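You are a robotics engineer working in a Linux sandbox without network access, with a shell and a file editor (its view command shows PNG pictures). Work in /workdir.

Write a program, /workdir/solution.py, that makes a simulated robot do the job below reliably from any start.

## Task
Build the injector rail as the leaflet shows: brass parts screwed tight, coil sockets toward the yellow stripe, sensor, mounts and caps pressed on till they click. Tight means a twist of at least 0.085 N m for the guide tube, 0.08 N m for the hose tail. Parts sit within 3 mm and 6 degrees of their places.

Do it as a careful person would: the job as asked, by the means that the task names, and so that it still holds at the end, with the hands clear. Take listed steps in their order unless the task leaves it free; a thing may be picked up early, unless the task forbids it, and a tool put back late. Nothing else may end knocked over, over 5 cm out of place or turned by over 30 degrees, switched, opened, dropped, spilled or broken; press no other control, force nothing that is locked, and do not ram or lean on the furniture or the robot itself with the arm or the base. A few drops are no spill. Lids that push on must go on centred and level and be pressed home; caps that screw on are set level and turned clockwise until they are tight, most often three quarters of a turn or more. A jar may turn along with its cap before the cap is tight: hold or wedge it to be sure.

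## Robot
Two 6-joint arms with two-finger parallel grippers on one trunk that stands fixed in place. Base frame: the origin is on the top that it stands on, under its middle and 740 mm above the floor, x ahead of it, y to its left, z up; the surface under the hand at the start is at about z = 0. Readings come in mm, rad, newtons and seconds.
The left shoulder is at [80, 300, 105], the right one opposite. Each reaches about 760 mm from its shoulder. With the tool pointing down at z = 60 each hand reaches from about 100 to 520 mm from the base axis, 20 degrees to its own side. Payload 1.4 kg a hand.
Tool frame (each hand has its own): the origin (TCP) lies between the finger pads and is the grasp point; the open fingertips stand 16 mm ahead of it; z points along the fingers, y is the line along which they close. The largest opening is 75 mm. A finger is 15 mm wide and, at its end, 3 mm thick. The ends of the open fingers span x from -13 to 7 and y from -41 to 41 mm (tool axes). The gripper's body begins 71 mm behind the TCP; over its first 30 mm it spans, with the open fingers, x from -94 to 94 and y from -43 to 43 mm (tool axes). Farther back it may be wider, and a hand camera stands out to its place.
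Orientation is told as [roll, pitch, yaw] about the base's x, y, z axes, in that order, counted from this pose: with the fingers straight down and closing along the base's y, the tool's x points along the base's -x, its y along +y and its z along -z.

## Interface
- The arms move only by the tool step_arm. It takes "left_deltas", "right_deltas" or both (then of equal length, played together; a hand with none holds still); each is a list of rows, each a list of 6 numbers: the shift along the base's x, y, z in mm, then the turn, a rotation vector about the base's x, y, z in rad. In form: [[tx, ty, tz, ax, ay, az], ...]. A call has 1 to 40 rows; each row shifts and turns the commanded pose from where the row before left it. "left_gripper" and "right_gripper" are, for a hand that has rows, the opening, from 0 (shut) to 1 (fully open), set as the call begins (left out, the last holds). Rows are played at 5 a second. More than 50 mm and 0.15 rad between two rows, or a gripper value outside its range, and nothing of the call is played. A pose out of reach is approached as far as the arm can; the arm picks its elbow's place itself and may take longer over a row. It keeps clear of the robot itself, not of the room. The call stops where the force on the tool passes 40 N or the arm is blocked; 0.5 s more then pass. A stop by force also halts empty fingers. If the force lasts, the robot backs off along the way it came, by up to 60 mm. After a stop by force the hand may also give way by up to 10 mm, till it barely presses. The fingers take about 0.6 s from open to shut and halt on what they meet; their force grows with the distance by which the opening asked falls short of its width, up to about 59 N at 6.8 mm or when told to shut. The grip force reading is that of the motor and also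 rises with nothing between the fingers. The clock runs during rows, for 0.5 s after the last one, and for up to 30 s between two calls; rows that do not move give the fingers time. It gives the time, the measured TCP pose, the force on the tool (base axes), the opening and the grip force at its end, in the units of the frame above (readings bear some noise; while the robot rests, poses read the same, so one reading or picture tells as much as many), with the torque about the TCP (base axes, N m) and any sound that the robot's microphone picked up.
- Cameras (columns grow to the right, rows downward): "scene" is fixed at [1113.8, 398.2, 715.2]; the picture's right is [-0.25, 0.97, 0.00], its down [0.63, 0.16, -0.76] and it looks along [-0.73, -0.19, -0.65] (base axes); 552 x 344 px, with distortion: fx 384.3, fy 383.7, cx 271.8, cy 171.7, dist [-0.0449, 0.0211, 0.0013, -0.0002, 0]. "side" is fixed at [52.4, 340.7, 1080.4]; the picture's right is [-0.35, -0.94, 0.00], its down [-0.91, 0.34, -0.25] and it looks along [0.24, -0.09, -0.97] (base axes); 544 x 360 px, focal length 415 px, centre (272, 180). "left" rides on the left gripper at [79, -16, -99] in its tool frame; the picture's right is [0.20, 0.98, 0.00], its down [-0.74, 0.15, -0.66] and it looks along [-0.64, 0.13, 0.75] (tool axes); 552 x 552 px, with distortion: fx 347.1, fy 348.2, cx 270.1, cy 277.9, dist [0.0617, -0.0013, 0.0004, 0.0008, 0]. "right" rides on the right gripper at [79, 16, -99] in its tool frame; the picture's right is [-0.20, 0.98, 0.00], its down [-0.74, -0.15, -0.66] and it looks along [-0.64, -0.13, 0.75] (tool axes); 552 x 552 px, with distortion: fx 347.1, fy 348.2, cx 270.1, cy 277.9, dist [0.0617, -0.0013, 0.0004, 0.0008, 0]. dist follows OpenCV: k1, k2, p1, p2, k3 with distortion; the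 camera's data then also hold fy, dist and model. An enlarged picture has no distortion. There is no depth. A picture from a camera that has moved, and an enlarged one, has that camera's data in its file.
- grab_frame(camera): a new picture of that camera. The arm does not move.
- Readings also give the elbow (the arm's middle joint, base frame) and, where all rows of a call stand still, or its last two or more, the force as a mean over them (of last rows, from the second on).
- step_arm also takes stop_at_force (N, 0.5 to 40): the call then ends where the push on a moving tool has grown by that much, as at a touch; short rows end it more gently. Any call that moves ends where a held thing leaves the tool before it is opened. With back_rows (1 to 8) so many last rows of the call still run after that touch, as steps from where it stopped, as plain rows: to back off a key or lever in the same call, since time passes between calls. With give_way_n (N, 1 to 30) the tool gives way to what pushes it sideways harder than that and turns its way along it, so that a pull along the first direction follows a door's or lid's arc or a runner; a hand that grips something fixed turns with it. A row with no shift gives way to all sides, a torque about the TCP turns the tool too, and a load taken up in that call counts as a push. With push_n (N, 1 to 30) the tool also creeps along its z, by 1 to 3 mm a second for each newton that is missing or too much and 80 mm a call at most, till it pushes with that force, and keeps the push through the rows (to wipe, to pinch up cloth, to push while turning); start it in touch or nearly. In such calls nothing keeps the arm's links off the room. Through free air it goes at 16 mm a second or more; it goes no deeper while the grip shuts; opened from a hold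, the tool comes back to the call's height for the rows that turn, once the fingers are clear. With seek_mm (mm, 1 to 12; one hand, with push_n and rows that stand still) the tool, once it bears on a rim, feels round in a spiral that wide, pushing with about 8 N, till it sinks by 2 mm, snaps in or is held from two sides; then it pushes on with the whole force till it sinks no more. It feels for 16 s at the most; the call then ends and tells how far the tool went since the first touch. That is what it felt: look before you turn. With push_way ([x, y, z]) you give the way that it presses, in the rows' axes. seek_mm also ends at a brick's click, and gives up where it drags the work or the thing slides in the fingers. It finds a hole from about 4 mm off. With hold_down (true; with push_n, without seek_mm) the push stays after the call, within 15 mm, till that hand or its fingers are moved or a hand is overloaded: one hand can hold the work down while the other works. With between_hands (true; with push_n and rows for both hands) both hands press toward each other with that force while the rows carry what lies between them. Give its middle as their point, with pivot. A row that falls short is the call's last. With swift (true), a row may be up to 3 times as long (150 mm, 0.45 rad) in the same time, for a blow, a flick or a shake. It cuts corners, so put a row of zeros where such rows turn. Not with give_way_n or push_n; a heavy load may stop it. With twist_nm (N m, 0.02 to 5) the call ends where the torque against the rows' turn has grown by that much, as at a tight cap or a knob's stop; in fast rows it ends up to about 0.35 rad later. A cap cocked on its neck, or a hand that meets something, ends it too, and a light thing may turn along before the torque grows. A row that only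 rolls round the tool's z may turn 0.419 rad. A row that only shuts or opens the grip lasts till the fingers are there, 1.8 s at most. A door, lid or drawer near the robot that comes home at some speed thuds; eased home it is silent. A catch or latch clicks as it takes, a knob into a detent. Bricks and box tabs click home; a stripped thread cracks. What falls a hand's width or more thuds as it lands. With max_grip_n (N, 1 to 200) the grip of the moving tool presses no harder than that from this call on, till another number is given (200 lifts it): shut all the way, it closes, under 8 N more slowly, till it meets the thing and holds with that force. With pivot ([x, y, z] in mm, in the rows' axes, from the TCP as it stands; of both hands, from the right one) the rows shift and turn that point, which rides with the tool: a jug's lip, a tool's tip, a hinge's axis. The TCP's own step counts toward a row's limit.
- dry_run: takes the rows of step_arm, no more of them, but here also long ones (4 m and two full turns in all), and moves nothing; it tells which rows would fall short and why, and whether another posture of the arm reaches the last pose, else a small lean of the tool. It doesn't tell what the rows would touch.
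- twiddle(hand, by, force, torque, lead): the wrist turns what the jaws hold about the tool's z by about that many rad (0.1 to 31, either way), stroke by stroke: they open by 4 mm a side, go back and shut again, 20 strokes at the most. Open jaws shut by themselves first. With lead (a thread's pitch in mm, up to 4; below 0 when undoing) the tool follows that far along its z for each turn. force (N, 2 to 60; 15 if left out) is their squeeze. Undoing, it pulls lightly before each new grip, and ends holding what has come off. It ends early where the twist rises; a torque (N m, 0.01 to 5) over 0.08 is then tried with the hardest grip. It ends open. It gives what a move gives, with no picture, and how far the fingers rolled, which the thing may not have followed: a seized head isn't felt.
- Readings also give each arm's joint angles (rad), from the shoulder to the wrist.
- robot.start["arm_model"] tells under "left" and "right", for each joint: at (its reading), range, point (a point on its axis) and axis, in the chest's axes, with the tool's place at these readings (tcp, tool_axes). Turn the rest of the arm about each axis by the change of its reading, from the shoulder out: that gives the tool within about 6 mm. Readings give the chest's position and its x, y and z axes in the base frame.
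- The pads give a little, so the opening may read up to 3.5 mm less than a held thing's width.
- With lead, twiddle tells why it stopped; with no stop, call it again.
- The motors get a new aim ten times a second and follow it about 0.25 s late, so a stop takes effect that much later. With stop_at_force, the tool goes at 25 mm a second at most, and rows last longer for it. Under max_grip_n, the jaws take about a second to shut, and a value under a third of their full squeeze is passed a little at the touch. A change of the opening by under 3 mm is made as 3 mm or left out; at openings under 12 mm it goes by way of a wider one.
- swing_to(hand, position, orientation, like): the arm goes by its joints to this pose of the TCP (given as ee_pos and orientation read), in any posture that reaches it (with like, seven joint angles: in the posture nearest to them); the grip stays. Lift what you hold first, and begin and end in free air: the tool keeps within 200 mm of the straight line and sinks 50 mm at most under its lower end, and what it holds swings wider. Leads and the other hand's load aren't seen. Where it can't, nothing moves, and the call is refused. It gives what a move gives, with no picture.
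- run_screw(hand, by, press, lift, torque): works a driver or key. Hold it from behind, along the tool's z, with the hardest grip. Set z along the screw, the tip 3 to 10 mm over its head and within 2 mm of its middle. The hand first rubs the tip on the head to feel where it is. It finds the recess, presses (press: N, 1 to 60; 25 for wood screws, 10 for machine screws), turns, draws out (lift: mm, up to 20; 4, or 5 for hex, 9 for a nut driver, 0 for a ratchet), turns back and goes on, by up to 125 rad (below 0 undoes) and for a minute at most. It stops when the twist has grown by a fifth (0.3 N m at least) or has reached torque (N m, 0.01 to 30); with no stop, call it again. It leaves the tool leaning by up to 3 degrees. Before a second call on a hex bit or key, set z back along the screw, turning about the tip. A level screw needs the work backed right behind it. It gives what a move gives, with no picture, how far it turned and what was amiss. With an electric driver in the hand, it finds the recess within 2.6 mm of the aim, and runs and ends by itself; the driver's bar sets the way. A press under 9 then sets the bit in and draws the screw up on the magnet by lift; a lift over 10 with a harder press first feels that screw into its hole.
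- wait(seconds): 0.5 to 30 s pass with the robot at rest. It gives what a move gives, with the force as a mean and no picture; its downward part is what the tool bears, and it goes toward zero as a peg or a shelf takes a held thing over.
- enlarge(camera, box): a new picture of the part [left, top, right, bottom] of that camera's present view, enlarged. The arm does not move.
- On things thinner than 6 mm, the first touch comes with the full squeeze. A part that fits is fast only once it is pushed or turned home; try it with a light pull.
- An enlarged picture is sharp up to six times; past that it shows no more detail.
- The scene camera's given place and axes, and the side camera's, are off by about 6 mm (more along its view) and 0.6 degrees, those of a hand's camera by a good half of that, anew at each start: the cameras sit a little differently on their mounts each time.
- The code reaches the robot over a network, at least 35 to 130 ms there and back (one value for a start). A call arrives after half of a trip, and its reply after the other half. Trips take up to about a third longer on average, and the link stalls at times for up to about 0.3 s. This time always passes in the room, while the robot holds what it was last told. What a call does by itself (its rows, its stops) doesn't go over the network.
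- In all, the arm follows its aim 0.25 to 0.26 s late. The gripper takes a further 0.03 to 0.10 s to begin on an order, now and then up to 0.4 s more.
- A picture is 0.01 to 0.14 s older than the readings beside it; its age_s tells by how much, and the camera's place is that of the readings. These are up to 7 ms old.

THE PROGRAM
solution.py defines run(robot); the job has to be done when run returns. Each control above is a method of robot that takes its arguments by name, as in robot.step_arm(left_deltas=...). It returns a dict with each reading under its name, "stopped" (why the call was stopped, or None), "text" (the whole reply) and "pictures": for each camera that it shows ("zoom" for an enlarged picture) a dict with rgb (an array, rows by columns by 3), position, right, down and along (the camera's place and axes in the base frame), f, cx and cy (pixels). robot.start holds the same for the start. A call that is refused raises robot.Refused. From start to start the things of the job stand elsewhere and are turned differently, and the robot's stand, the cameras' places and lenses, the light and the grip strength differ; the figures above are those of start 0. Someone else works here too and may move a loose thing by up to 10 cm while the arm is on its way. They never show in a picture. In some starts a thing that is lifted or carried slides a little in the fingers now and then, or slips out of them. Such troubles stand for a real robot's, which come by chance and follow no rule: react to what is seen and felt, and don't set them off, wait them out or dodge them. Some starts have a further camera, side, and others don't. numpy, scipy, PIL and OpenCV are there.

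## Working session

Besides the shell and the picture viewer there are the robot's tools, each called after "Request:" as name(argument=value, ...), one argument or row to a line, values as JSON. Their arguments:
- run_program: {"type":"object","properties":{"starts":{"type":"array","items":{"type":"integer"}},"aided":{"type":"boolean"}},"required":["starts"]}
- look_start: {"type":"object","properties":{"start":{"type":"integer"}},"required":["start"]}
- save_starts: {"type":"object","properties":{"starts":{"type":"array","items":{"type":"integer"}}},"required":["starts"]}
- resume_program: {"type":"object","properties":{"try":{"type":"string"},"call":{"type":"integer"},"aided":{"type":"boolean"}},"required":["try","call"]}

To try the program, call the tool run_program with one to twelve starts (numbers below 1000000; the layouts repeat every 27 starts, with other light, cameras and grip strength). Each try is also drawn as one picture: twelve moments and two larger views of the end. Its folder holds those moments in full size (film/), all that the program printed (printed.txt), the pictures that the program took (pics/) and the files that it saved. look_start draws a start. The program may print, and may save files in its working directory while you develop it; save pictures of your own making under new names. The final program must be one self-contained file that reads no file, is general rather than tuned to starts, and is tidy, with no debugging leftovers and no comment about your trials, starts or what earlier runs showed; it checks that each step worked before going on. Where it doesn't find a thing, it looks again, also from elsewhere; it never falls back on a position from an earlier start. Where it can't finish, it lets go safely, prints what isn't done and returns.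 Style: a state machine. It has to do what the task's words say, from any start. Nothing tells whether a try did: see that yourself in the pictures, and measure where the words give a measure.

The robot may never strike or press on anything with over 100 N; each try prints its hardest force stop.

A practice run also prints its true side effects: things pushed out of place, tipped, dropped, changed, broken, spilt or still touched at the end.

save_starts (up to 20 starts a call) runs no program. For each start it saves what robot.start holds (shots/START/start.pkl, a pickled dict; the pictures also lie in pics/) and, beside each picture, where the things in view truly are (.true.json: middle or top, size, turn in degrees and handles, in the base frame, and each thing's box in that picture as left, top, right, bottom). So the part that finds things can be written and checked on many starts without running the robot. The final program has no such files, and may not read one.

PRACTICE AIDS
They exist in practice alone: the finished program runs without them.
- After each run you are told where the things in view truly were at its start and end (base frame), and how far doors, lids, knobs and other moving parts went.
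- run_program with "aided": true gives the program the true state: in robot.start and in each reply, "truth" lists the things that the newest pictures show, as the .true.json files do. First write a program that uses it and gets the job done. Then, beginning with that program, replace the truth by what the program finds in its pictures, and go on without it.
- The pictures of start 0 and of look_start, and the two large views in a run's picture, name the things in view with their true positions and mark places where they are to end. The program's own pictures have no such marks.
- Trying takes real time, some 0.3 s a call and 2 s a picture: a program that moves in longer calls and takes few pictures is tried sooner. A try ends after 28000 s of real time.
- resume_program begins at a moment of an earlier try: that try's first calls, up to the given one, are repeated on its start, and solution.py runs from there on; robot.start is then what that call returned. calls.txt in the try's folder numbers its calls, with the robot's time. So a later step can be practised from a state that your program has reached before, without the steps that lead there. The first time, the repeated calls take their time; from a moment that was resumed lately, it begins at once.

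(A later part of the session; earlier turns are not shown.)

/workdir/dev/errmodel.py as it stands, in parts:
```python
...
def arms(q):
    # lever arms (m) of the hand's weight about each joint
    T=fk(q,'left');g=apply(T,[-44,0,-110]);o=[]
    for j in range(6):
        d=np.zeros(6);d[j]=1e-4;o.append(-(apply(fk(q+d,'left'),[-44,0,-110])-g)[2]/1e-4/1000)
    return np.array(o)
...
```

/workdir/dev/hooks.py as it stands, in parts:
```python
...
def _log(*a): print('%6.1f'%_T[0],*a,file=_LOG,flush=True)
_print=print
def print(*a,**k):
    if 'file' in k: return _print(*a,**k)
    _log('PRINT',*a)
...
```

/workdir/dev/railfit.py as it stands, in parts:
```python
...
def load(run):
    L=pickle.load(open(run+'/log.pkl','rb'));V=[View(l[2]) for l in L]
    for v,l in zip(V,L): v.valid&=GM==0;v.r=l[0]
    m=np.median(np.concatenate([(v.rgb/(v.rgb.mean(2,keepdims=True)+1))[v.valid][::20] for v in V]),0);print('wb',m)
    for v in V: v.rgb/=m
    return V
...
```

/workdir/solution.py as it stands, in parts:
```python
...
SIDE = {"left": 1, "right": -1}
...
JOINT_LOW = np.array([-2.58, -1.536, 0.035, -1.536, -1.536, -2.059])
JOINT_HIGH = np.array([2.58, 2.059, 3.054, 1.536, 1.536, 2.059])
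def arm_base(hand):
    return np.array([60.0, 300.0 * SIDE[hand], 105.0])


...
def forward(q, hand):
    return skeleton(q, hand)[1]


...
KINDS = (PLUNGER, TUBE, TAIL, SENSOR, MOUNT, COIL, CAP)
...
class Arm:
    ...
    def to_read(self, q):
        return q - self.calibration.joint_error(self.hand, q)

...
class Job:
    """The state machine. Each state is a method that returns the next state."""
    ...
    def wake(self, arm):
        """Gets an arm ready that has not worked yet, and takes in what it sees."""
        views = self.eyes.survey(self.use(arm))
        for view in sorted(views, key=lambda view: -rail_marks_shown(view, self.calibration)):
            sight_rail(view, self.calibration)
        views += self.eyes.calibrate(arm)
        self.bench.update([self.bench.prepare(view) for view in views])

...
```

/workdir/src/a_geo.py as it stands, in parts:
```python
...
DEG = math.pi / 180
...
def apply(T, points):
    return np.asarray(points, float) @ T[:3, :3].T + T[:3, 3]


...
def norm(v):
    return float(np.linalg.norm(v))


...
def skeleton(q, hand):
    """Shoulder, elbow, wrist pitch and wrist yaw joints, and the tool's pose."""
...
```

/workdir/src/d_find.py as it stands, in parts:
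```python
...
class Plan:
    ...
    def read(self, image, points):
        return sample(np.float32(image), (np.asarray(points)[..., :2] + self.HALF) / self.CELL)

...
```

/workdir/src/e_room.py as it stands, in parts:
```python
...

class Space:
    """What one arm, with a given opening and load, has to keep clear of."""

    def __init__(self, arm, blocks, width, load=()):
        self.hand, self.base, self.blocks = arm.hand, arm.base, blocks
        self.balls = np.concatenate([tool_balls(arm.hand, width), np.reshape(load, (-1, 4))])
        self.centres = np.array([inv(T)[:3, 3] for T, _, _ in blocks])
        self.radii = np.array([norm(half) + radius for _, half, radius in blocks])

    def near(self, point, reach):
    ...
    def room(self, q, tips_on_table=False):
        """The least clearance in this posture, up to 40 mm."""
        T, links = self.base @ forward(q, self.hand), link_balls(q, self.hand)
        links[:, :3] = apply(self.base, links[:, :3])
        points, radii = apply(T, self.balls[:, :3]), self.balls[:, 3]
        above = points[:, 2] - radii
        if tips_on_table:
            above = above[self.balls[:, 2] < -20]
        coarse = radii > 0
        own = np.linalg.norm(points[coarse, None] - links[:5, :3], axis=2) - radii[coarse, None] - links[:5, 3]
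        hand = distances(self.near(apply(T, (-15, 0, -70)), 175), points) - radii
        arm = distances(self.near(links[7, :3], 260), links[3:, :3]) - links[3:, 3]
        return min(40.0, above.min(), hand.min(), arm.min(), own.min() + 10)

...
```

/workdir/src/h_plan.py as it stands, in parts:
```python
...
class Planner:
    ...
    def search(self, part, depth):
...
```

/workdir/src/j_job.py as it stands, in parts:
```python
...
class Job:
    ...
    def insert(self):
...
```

Request:
run_program(
  starts=[7,9,10,11],
)

```text
start 7: the program ran to its end; ended at 15 s after 151 calls; force stops 0; side effects: none; picture: runs/016_start7/film.png
truly, at the start (base frame, mm): plunger middle [512.0, -155.0, 13.0], turned -26.0 degrees; injector coil middle [483.0, 362.0, 14.0], turned -97.0 degrees; plunger middle [447.0, 182.0, 13.0], turned 136.0 degrees; injector coil middle [400.0, 375.0, 14.0], turned 57.0 degrees; plunger middle [384.0, -154.0, 13.0], turned 131.0 degrees; injector coil middle [400.0, 599.0, 14.0], turned -63.0 degrees; plunger middle [142.0, -177.0, 13.0], turned -37.0 degrees; injector coil middle [377.0, 464.0, 14.0], turned -122.0 degrees; guide tube middle [132.0, 418.0, 10.0], turned -163.0 degrees; coil cap middle [504.0, 120.0, 8.0], turned 57.0 degrees; guide tube middle [275.0, 167.0, 10.0], turned 54.0 degrees; coil cap middle [244.0, 86.0, 8.0], turned 144.0 degrees; guide tube middle [445.0, 265.0, 10.0], turned -100.0 degrees; coil cap middle [401.0, -102.0, 8.0], turned -8.0 degrees; guide tube middle [558.0, 480.0, 10.0], turned 63.0 degrees; coil cap middle [204.0, 17.0, 8.0], turned -149.0 degrees
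truly, at the end (base frame, mm): plunger middle [512.0, -155.0, 13.0], turned -26.0 degrees; injector coil middle [483.0, 362.0, 14.0], turned -97.0 degrees; plunger middle [447.0, 182.0, 13.0], turned 136.0 degrees; injector coil middle [400.0, 375.0, 14.0], turned 57.0 degrees; plunger middle [384.0, -154.0, 13.0], turned 131.0 degrees; injector coil middle [400.0, 599.0, 14.0], turned -63.0 degrees; plunger middle [142.0, -177.0, 13.0], turned -37.0 degrees; injector coil middle [377.0, 464.0, 14.0], turned -122.0 degrees; guide tube middle [132.0, 418.0, 10.0], turned -163.0 degrees; coil cap middle [504.0, 120.0, 8.0], turned 57.0 degrees; guide tube middle [275.0, 167.0, 10.0], turned 54.0 degrees; coil cap middle [244.0, 86.0, 8.0], turned 144.0 degrees; guide tube middle [445.0, 265.0, 10.0], turned -100.0 degrees; coil cap middle [401.0, -102.0, 8.0], turned -8.0 degrees; guide tube middle [558.0, 480.0, 10.0], turned 63.0 degrees; coil cap middle [204.0, 17.0, 8.0], turned -149.0 degrees
t 1 .................... effort 0 cpu 1

start 9: the program ran to its end; ended at 9 s after 151 calls; force stops 0; side effects: none; picture: runs/016_start9/film.png
truly, at the start (base frame, mm): plunger middle [397.0, 49.0, 13.0], turned -3.0 degrees; injector coil middle [500.0, 301.0, 14.0], turned 133.0 degrees; plunger middle [119.0, 92.0, 13.0], turned -109.0 degrees; injector coil middle [289.0, 692.0, 14.0], turned -80.0 degrees; plunger middle [392.0, 256.0, 13.0], turned -90.0 degrees; injector coil middle [421.0, 825.0, 14.0], turned 152.0 degrees; plunger middle [72.0, 131.0, 13.0], turned -27.0 degrees; injector coil middle [413.0, 395.0, 14.0], turned 21.0 degrees; guide tube middle [523.0, 504.0, 10.0], turned 80.0 degrees; coil cap middle [207.0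, 459.0, 8.0], turned 55.0 degrees; guide tube middle [447.0, 576.0, 10.0], turned 51.0 degrees; coil cap middle [406.0, 300.0, 8.0], turned -161.0 degrees; guide tube middle [192.0, 522.0, 10.0], turned -164.0 degrees; coil cap middle [509.0, 231.0, 8.0], turned -179.0 degrees; guide tube middle [361.0, 714.0, 10.0], turned 174.0 degrees; coil cap middle [216.0, 18.0, 8.0], turned -136.0 degrees
truly, at the end (base frame, mm): plunger middle [397.0, 49.0, 13.0], turned -3.0 degrees; injector coil middle [500.0, 301.0, 14.0], turned 133.0 degrees; injector coil middle [289.0, 692.0, 14.0], turned -80.0 degrees; plunger middle [392.0, 256.0, 13.0], turned -90.0 degrees; injector coil middle [421.0, 825.0, 14.0], turned 152.0 degrees; plunger middle [72.0, 131.0, 13.0], turned -27.0 degrees; injector coil middle [413.0, 395.0, 14.0], turned 21.0 degrees; guide tube middle [523.0, 504.0, 10.0], turned 80.0 degrees; coil cap middle [207.0, 459.0, 8.0], turned 55.0 degrees; guide tube middle [447.0, 576.0, 10.0], turned 51.0 degrees; coil cap middle [406.0, 300.0, 8.0], turned -161.0 degrees; guide tube middle [192.0, 522.0, 10.0], turned -164.0 degrees; coil cap middle [509.0, 231.0, 8.0], turned -179.0 degrees; guide tube middle [361.0, 714.0, 10.0], turned 174.0 degrees; coil cap middle [216.0, 18.0, 8.0], turned -136.0 degrees; hose tail middle [171.0, 375.0, 10.0], turned -104.0 degrees
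t 1 .................... effort 0 cpu 1

start 10: the program ran to its end; ended at 10 s after 151 calls; force stops 0; side effects: none; picture: runs/016_start10/film.png
truly, at the start (base frame, mm): plunger middle [205.0, 233.0, 13.0], turned 69.0 degrees; injector coil middle [323.0, 530.0, 14.0], turned -49.0 degrees; plunger middle [260.0, 448.0, 13.0], turned 29.0 degrees; injector coil middle [506.0, 679.0, 14.0], turned -18.0 degrees; plunger middle [543.0, 95.0, 13.0], turned -31.0 degrees; injector coil middle [473.0, 334.0, 14.0], turned -82.0 degrees; plunger middle [214.0, 339.0, 13.0], turned 63.0 degrees; injector coil middle [431.0, 558.0, 14.0], turned 101.0 degrees; guide tube middle [406.0, 654.0, 10.0], turned 115.0 degrees; coil cap middle [452.0, -31.0, 8.0], turned 135.0 degrees; guide tube middle [98.0, 507.0, 10.0], turned -108.0 degrees; coil cap middle [440.0, 421.0, 8.0], turned 176.0 degrees; guide tube middle [214.0, 579.0, 10.0], turned -149.0 degrees; coil cap middle [502.0, 180.0, 8.0], turned -23.0 degrees; guide tube middle [161.0, 414.0, 10.0], turned 80.0 degrees; coil cap middle [444.0, 55.0, 8.0], turned 137.0 degrees
truly, at the end (base frame, mm): plunger middle [205.0, 233.0, 13.0], turned 69.0 degrees; injector coil middle [323.0, 530.0, 14.0], turned -49.0 degrees; plunger middle [260.0, 448.0, 13.0], turned 29.0 degrees; injector coil middle [506.0, 679.0, 14.0], turned -18.0 degrees; plunger middle [543.0, 95.0, 13.0], turned -31.0 degrees; injector coil middle [473.0, 334.0, 14.0], turned -82.0 degrees; plunger middle [214.0, 339.0, 13.0], turned 63.0 degrees; injector coil middle [431.0, 558.0, 14.0], turned 101.0 degrees; guide tube middle [406.0, 654.0, 10.0], turned 115.0 degrees; coil cap middle [452.0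, -31.0, 8.0], turned 135.0 degrees; guide tube middle [98.0, 507.0, 10.0], turned -108.0 degrees; coil cap middle [440.0, 421.0, 8.0], turned 176.0 degrees; guide tube middle [214.0, 579.0, 10.0], turned -149.0 degrees; coil cap middle [502.0, 180.0, 8.0], turned -23.0 degrees; guide tube middle [161.0, 414.0, 10.0], turned 80.0 degrees; coil cap middle [444.0, 55.0, 8.0], turned 137.0 degrees
t 3 .................... effort 0 cpu 1

start 11: the program ran to its end; ended at 20 s after 151 calls; force stops 0; side effects: none; picture: runs/016_start11/film.png
truly, at the start (base frame, mm): plunger middle [527.0, -144.0, 13.0], turned 135.0 degrees; injector coil middle [521.0, 365.0, 14.0], turned -131.0 degrees; plunger middle [208.0, 171.0, 13.0], turned -29.0 degrees; injector coil middle [374.0, 592.0, 14.0], turned 105.0 degrees; plunger middle [423.0, 196.0, 13.0], turned 125.0 degrees; injector coil middle [498.0, 272.0, 14.0], turned -68.0 degrees; plunger middle [417.0, 102.0, 13.0], turned 56.0 degrees; injector coil middle [427.0, 330.0, 14.0], turned -157.0 degrees; guide tube middle [234.0, 478.0, 10.0], turned 99.0 degrees; coil cap middle [448.0, 151.0, 8.0], turned -158.0 degrees; guide tube middle [643.0, 592.0, 10.0], turned -178.0 degrees; coil cap middle [422.0, -79.0, 8.0], turned -76.0 degrees; guide tube middle [436.0, 455.0, 10.0], turned 83.0 degrees; coil cap middle [516.0, 219.0, 8.0], turned 161.0 degrees; guide tube middle [192.0, 275.0, 10.0], turned 30.0 degrees; coil cap middle [115.0, 184.0, 8.0], turned 155.0 degrees
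truly, at the end (base frame, mm): plunger middle [527.0, -144.0, 13.0], turned 135.0 degrees; injector coil middle [521.0, 365.0, 14.0], turned -131.0 degrees; plunger middle [208.0, 171.0, 13.0], turned -29.0 degrees; injector coil middle [374.0, 592.0, 14.0], turned 105.0 degrees; plunger middle [423.0, 196.0, 13.0], turned 125.0 degrees; injector coil middle [498.0, 272.0, 14.0], turned -68.0 degrees; plunger middle [417.0, 102.0, 13.0], turned 56.0 degrees; injector coil middle [427.0, 330.0, 14.0], turned -157.0 degrees; guide tube middle [234.0, 478.0, 10.0], turned 99.0 degrees; coil cap middle [448.0, 151.0, 8.0], turned -158.0 degrees; guide tube middle [643.0, 592.0, 10.0], turned -178.0 degrees; coil cap middle [422.0, -79.0, 8.0], turned -76.0 degrees; guide tube middle [436.0, 455.0, 10.0], turned 83.0 degrees; coil cap middle [516.0, 219.0, 8.0], turned 161.0 degrees; guide tube middle [192.0, 275.0, 10.0], turned 30.0 degrees; coil cap middle [115.0, 184.0, 8.0], turned 155.0 degrees
t 1 .................... effort 0 cpu 1
```

```bash
cd /workdir && cat > dev/dry2.py <<'E'
import sys;sys.path.insert(0,'dev')
from L import *
import re
from scipy.optimize import least_squares
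np.set_printoptions(precision=0,suppress=True,linewidth=200)
F=[];OK=[]
for s in (7,9,10,11):
    for Q,t in pickle.load(open(f'runs/016_start{s}/dry.pkl','rb')):
        m=re.search(r"row (\d+): the arm would meet",t)
        if m:
            k=int(m.group(1));first=int(re.search(r'row (\d+)',t).group(1))
            if k>10: F.append((Q[k-1],Q[k]))
        elif 'every row' in t: OK.append(Q[-1])
        else: print(t[:100])
print(len(F),len(OK))
Q=[a for a,b in F]+OK+[b for a,b in F];n=len(F);y=np.array([1]*(n+len(OK))+[-1]*n)
SK=[skeleton(q,'left') for q in Q];T=np.array([t for j,t in SK]);J=np.array([j for j,t in SK])
def seg(P,a,b):
    d=b-a;s=np.clip(((P-a[:,None])*d[:,None]).sum(2)/(d*d).sum(1)[:,None],0,1);return np.linalg.norm(P-a[:,None]-s[...,None]*d[:,None],axis=2)
def dist(x,det=False):
    S=x[5:].reshape(-1,4);P=np.einsum('nij,kj->nki',T[:,:3,:3],S[:,:3])+T[:,None,:3,3]
    a=np.tile([60,300,x[0]],(len(Q),1));b=np.tile([60,300,x[1]],(len(Q),1))
    D=np.stack([seg(P,a,b)-x[2]-S[:,3],seg(P,J[:,0],J[:,1])-x[3]-S[:,3]],1)
    return D if det else D.min((1,2))
if __name__=='__main__':
  best=None
  rng=np.random.default_rng(0)
  for it in range(14):
    x0=np.array([0,100,60,45,0, 0,25,0,30, 0,-25,0,30,  -44,0,-60,45, -44,0,-140,50, 75,-16,-99,25, 0,35,-70,25, 0,-35,-70,25, -85,35,-70,25,-85,-35,-70,25],float)
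    x1=x0+rng.normal(0,8,len(x0))
    r=least_squares(lambda x:np.concatenate([np.maximum(.5-y*dist(x),0),(x-x0)*.05]),x1,loss='soft_l1',max_nfev=100)
    if best is None or r.cost<best.cost: best=r
  x=best.x;print(best.cost,x[:5]);print(x[5:].reshape(-1,4));d=dist(x);pickle.dump(x,open('/tmp/x.pkl','wb'))
  print('fail',np.sort(d[y<0])[::-1][:25]);print('ok',np.sort(d[y>0])[:25])
  D=dist(x,True)[y<0].reshape(n,-1);print(np.bincount(D.argmin(1),minlength=18).reshape(2,-1))
  i=np.flatnonzero(y<0)[np.argsort(-d[y<0])[:12]]
  for k in i: print('%.0f'%d[k],T[k,:3,3]-[60,300,0],T[k,:3,2]*100,Q[k]/DEG)
E
OMP_NUM_THREADS=1 python3 dev/dry2.py
```

```text
438 49
2329.59102926824 [30. 97. 42. 36.  2.]
[[  -3.   18.   29.   28.]
 [  -1.  -19.  -47.   31.]
 [ -33.  107. -100.  -19.]
 [ -81.   -7. -287.  141.]
 [  79.  -17. -116.   27.]
 [  -5.   33.  -69.   26.]
 [  -4.  -71.  -73.    0.]
 [ -89.   24.  -52.   36.]
 [ -70.  -69.  -55.    3.]]
fail [87. 83. 64. 37. 37. 36. 33. 31. 31. 30. 29. 28. 28. 25. 25. 25. 24. 23. 22. 21. 21. 21. 20. 19. 19.]
ok [-29. -27. -22. -16. -14. -14. -13. -13. -12. -12. -11. -11. -11. -11. -11. -10. -10. -10. -10.  -9.  -9.  -9.  -9.  -9.  -9.]
[[ 21   0   0   0   7   0   5   2   8]
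 [  6  20  19  39 141  95  51   5  19]]
87 [  14. -237.   92.] [ -9.  10. -99.] [-93.   1. 111.  73.  -5. -67.]
83 [  18. -203.   23.] [ 47.   2. -88.] [-98.   0. 130.  56.  27.  55.]
64 [  94. -212.   26.] [ 49.   9. -87.] [-96.   5. 135.  50.  29. -71.]
37 [  99. -140.   48.] [ 61.  11. -79.] [-103.   -8.  147.   58.   35.  -62.]
37 [  31. -129.   24.] [-19.  15. -97.] [-79.  -9. 138.  61.  -9. -47.]
36 [  57. -141.   60.] [ 33.  52. -79.] [-93.  15. 122.  78.  17. -23.]
33 [ 29. 119.  28.] [ 35. -51. -79.] [102.  16. 130.  71. -14.  18.]
31 [ 34. 119.  60.] [ 10. -61. -79.] [ 88.  15. 122.  81.  -7.  10.]
31 [ 35. 119.  24.] [-45. -26. -85.] [ 68.  -5. 137.  74.  19. 108.]
30 [ 12. 126.  25.] [-20. -27. -94.] [ 89. -11. 139.  68.  11.  86.]
29 [ 43. 113.  37.] [  7. -25. -97.] [ 84.  -7. 137.  65.  -5.  21.]
28 [  50. -112.   26.] [-18.  16. -97.] [-73. -12. 140.  64.  -7. -57.]
```

```bash
cd /workdir && cat > dev/dry3.py <<'E'
exec(open('dev/dry2.py').read().split("def dist")[0])
far=np.array([min(norm(apply(t,(-44,0,z))[:2]) for z in (0,-80,-166))>150 for t in T]);keep=np.concatenate([far[n+len(OK):],far[n:n+len(OK)],far[n+len(OK):]])
T,J,y=T[keep],J[keep],y[keep];Q=np.array(Q)[keep];N=len(T);print(N)
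def dist(x,det=False):
    S=x[8:].reshape(-1,4);P=np.einsum('nij,kj->nki',T[:,:3,:3],S[:,:3])+T[:,None,:3,3];t=lambda *p:np.tile(p,(N,1))
    D=np.stack([seg(P,t(60,300,0),t(60,300,x[0]))-x[1]-S[:,3],seg(P,J[:,0],J[:,1])-x[2]-S[:,3],seg(P,t(60+x[3],300-x[4],x[5]),t(60+x[3],300+x[4],x[5]))-x[6]-S[:,3]],1)
    return D if det else D.min((1,2))
best=None
rng=np.random.default_rng(0)
x0=np.array([100,50,45,0,70,10,40,0,  0,35,0,20, 0,-35,0,20,  -44,0,-60,45, -44,0,-140,50, 75,-16,-99,25, -5,35,-65,25, -5,-35,-65,25, -80,35,-65,25,-80,-35,-65,25],float)
for it in range(8):
    x1=x0+rng.normal(0,6,len(x0))
    r=least_squares(lambda x:np.concatenate([np.maximum(.5-y*dist(x),0),(x-x0)*.15]),x1,loss='soft_l1',max_nfev=100)
    if best is None or r.cost<best.cost: best=r
x=best.x;print(best.cost,x[:8]);print(x[8:].reshape(-1,4));d=dist(x);pickle.dump(x,open('/tmp/x.pkl','wb'))
print('fail',np.sort(d[y<0])[::-1][:25]);print('ok',np.sort(d[y>0])[:25])
D=dist(x,True)[y<0].reshape((y<0).sum(),-1);print(np.bincount(D.argmin(1),minlength=27).reshape(3,-1))
i=np.flatnonzero(y<0)[np.argsort(-d[y<0])[:8]]
for k in i: print('%.0f'%d[k],T[k,:3,3]-[60,300,0],T[k,:3,2]*100,Q[k]/DEG)
E
OMP_NUM_THREADS=1 python3 dev/dry3.py
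```

```text
438 49
868
449.49660988610844 [95. 37. 42.  6. 74. 44. 31.  0.]
[[  -3.   16.  -11.   19.]
 [  -8.  -13.   -0.   20.]
 [ -35.   -2.  -66.   48.]
 [ -54.   -2. -136.   48.]
 [  81.  -17. -118.   20.]
 [  -6.   32.  -68.   21.]
 [  -6.  -26.  -63.   25.]
 [ -78.   38.  -61.   13.]
 [ -78.  -34.  -66.   20.]]
fail [8. 8. 8. 7. 7. 6. 6. 5. 5. 5. 5. 5. 5. 5. 4. 4. 4. 4. 4. 4. 4. 4. 4. 4. 3.]
ok [-14. -12.  -8.  -8.  -8.  -7.  -7.  -7.  -6.  -6.  -6.  -6.  -5.  -5.  -5.  -5.  -4.  -4.  -4.  -4.  -4.  -4.  -4.  -4.  -4.]
[[  0   0   0   0   0   0   0   0   0]
 [ 15   3  15   7 108  66  41   4   4]
 [ 41  28  23   0  19  11  10   6   9]]
8 [  52. -106.   64.] [  0.  38. -93.] [-59. -13. 133.  80.  11.  86.]
8 [ 74. -94.  22.] [ 11.  13. -98.] [-45. -34. 151.  64.  10.  94.]
8 [121. -45.  24.] [ 26. -22. -94.] [  4. -40. 155.  50. -13.  20.]
7 [ 89. -97.  22.] [-14.  10. -98.] [-61. -21. 145.  65.  -4. -96.]
7 [ 144. -183.   39.] [ 35. -61. -71.] [-47. -39. 159.  16.  -9.  -9.]
6 [ 34. 119.  60.] [ 10. -61. -79.] [ 88.  15. 122.  81.  -7.  10.]
6 [  57. -125.   39.] [   0.   -0. -100.] [-84. -28. 145.  63.   0. -76.]
5 [131. -11.  48.] [   0.   -0. -100.] [-14. -21. 140.  62.   0. -28.]
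```

```bash
cd /workdir && cat > dev/dry4.py <<'E'
exec(open('dev/dry2.py').read().split("def dist")[0])
rows=pickle.load(open('dev/dryrows.pkl','rb'))
F+=[(a,b) for a,b in rows if b is not None];OK+=[a for a,b in rows if b is None]
Q=[a for a,b in F]+OK+[b for a,b in F];n=len(F);y=np.array([1]*(n+len(OK))+[-1]*n)
SK=[skeleton(q,'left') for q in Q];T=np.array([t for j,t in SK]);J=np.array([j for j,t in SK]);N=len(T);Q=np.array(Q)
def dist(x,det=False):
    S=x[12:].reshape(-1,4);P=np.einsum('nij,kj->nki',T[:,:3,:3],S[:,:3])+T[:,None,:3,3];t=lambda *p:np.tile(p,(N,1))
    D=np.stack([seg(P,J[:,0],J[:,1])-x[2]-S[:,3],seg(P,t(60+x[3],300-x[4],x[5]),t(60+x[3],300+x[4],x[5]))-x[6]-S[:,3],
       seg(P,t(x[7],-x[8],x[9]),t(x[7],x[8],x[9]))-x[10]-S[:,3],seg(P,t(x[0],0,0),t(x[0],0,x[1]))-x[11]-S[:,3]],1)
    return D if det else D.min((1,2))
best=None
rng=np.random.default_rng(0)
x0=np.array([0,100,42,5,74,44,31,0,30,40,50,50,  0,16,-8,20, 0,-16,-8,20,  -35,0,-66,48, -54,0,-136,48, 81,-17,-118,20, -6,30,-66,23, -6,-30,-66,23, -78,36,-63,18,-78,-36,-63,18],float)
for it in range(6):
    x1=x0+rng.normal(0,3,len(x0));x1[[0,1,7,8,9,10,11]]+=rng.normal(0,25,7)
    w=np.full(len(x0),.3);w[[0,1,7,8,9,10,11]]=.02
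    r=least_squares(lambda x:np.concatenate([np.maximum(.5-y*dist(x),0),(x-x0)*w]),x1,loss='soft_l1',max_nfev=80)
    if best is None or r.cost<best.cost: best=r
x=best.x;print(best.cost,x[:12]);print(x[12:].reshape(-1,4));d=dist(x);pickle.dump(x,open('/tmp/x.pkl','wb'))
print('fail',np.sort(d[y<0])[::-1][:25]);print('ok',np.sort(d[y>0])[:25])
D=dist(x,True)[y<0].reshape((y<0).sum(),-1);print(np.bincount(D.argmin(1),minlength=36).reshape(4,-1))
i=np.flatnonzero(y<0)[np.argsort(-d[y<0])[:14]]
for k in i: print('%.0f'%d[k],T[k,:3,3],T[k,:3,2]*100,Q[k]/DEG,J[k,2])
E
OMP_NUM_THREADS=1 python3 dev/dry4.py
```

```text
438 49
1491.4824393532035 [-40. 143.  42.   7.  76.  44.  30.  80. 153.  47. -11.  39.]
[[  -2.   15.  -12.   19.]
 [  -9.  -14.   -1.   19.]
 [ -27.   -2.  -57.   43.]
 [ -58.   -2. -145.   51.]
 [  81.  -17. -118.   20.]
 [  -7.   30.  -69.   22.]
 [  -4.  -26.  -64.   23.]
 [ -74.   25.  -69.   24.]
 [ -77.  -36.  -64.   15.]]
fail [76. 50. 35. 28. 28. 28. 21. 18. 17. 14. 13. 11.  9.  9.  8.  8.  8.  7.  7.  7.  7.  7.  6.  6.  6.]
ok [-26. -22. -19. -18. -18. -17. -16. -15. -14. -12. -12. -12. -11. -11. -10. -10. -10. -10. -10.  -9.  -9.  -8.  -8.  -8.  -8.]
[[ 19   3   8  11 158  76  52   5   7]
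 [ 51  41  27   0  19   7  13   9  13]
 [ 10   6  10   0   0   0   1   1   0]
 [  0   3   1  13   9   1   3   8   9]]
76 [ -47. -169.  107.] [-24.  -7. -97.] [-93.  41.  56.  78. -14. 103.] [  36. -145.  331.]
50 [ 121. -147.  104.] [ 34. -14. -93.] [-92.  43.  54.  75.  20. -31.] [  41. -150.  329.]
35 [ 145. -140.   57.] [ 37. -12. -92.] [-90.  42.  67.  64.  22. -32.] [  61. -148.  280.]
28 [ 19. -90. 100.] [  -6.   -1. -100.] [-94.  37.  61.  81.  -3.   7.] [  31. -130.  340.]
28 [ 65. -32. 109.] [  -1.   -7. -100.] [-82.  14.  92.  70.  -1.  56.] [105. -34. 349.]
28 [106. 110.  85.] [ 29.  23. -93.] [-101.   -3.  123.   77.   14.  -84.] [ 12.  56. 299.]
21 [  20. -213.   98.] [ -7. -76. -64.] [-101.   18.  109.    3.    4.  -84.] [ -1. -29. 255.]
18 [ 35. -16. 104.] [-63.   6. -77.] [-75.  29.  85.  81. -37.   9.] [160. -84. 289.]
17 [ 24. 140. 108.] [  3.  17. -98.] [-104.   -5.  115.   79.   -1.   -8.] [ -1.  58. 337.]
14 [ 81. -34.  88.] [  1. -16. -99.] [-79.   9. 104.  58.  -1.  69.] [119.  -4. 327.]
13 [105. -63.  60.] [-17. -53. -83.] [ -83.   -5.  134.   20.  -13. -107.] [ 86.  75. 262.]
11 [  67. -130.   50.] [  -1.    0. -100.] [-94.  41.  66.  73.  -1. -69.] [  26. -142.  291.]
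9 [149. 203.  22.] [-14.  10. -98.] [-61. -21. 145.  65.  -4. -96.] [138. 158. 262.]
9 [112. 194.  64.] [  0.  38. -93.] [-59. -13. 133.  80.  11.  86.] [163. 127. 294.]
```

```bash
cd /workdir && python3 - <<'E'
import re
p='src/e_room.py';s=open(p).read()
s=s.replace('''class Space:
    """What one arm''','''GUARD_BALLS = np.array([(-3, 15, -12, 19), (-8, -14, 0, 20), (-35, -2, -66, 48), (-54, -2, -136, 48), (81, -17, -118, 20),
                        (-6, 32, -68, 21), (-6, -26, -63, 25), (-78, 38, -61, 13), (-78, -34, -66, 20)], float)


def guard_room(q, hand):
    """How far the hand is from where the robot stops it to spare the arm's own foot and upper link."""
    joints, T = skeleton(q, hand)
    points, foot = apply(T, GUARD_BALLS[:, :3] * [1, SIDE[hand], 1]), arm_base(hand) + [6, 0, -61]
    rooms = []
    for a, b, radius in ((*np.array(joints[:2]), 42), (foot - [0, 74, 0], foot + [0, 74, 0], 31)):
        along = np.clip((points - a) @ (b - a) / norm(b - a) ** 2, 0, 1)
        rooms.append(np.linalg.norm(points - a - np.outer(along, b - a), axis=1) - GUARD_BALLS[:, 3] - radius)
    return np.min(rooms)


class Space:
    """What one arm''')
s=s.replace("self.hand, self.base, self.blocks = arm.hand, arm.base, blocks","self.hand, self.base, self.to_read, self.blocks = arm.hand, arm.base, arm.to_read, blocks")
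s=s.replace('''        coarse = radii > 0
        own = np.linalg.norm(points[coarse, None] - links[:5, :3], axis=2) - radii[coarse, None] - links[:5, 3]
''','''        own = guard_room(self.to_read(q), self.hand) - 2 if q[2] > 1.5 else 40.0
''')
s=s.replace("arm.min(), own.min() + 10)","arm.min(), own)")
open(p,'w').write(s)
E
cat > dev/x5.py <<'E'
_start=Job.start
def _dump(j,name): _pk.dump((j.calibration.x,j.calibration.P,j.bench.leaflet,[(KINDS.index(p.kind),p.stance,p.place,p.score) for p in j.bench.parts]),open(name,'wb'))
def _start2(self):
    r=_start(self);_dump(self,'map1.pkl')
    if r: self.slot=self.bench.slots[0];self.wake(self.arms[1]);_dump(self,'map2.pkl');_log('right calibrated',self.arms[1].calibrated)
    _print([sum(p.kind is k for p in self.bench.parts) for k in KINDS])
Job.start=_start2
E
cat src/*.py dev/hooks.py dev/x5.py > solution.py; python3 - <<'E'
exec(open('/workdir/dev/L.py').read())
import itertools
# is the q[2]>1.5 shortcut safe?
rng=np.random.default_rng(0);m=[]
for _ in range(20000):
    q=rng.uniform(JOINT_LOW,JOINT_HIGH)
    if q[2]<=1.5 and forward(q,'left')[2,3]>0: m.append((guard_room(q,'left'),q[2]))
print(sorted(m)[:5])
E
```

```text
[(np.float64(69.18769457883212), np.float64(1.4787663782083955)), (np.float64(71.52942538853523), np.float64(0.7762874057739467)), (np.float64(72.59229554106102), np.float64(1.2739594726690637)), (np.float64(74.68481788371568), np.float64(0.4091442997739778)), (np.float64(75.34895981057252), np.float64(0.09634546914386585))]
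```

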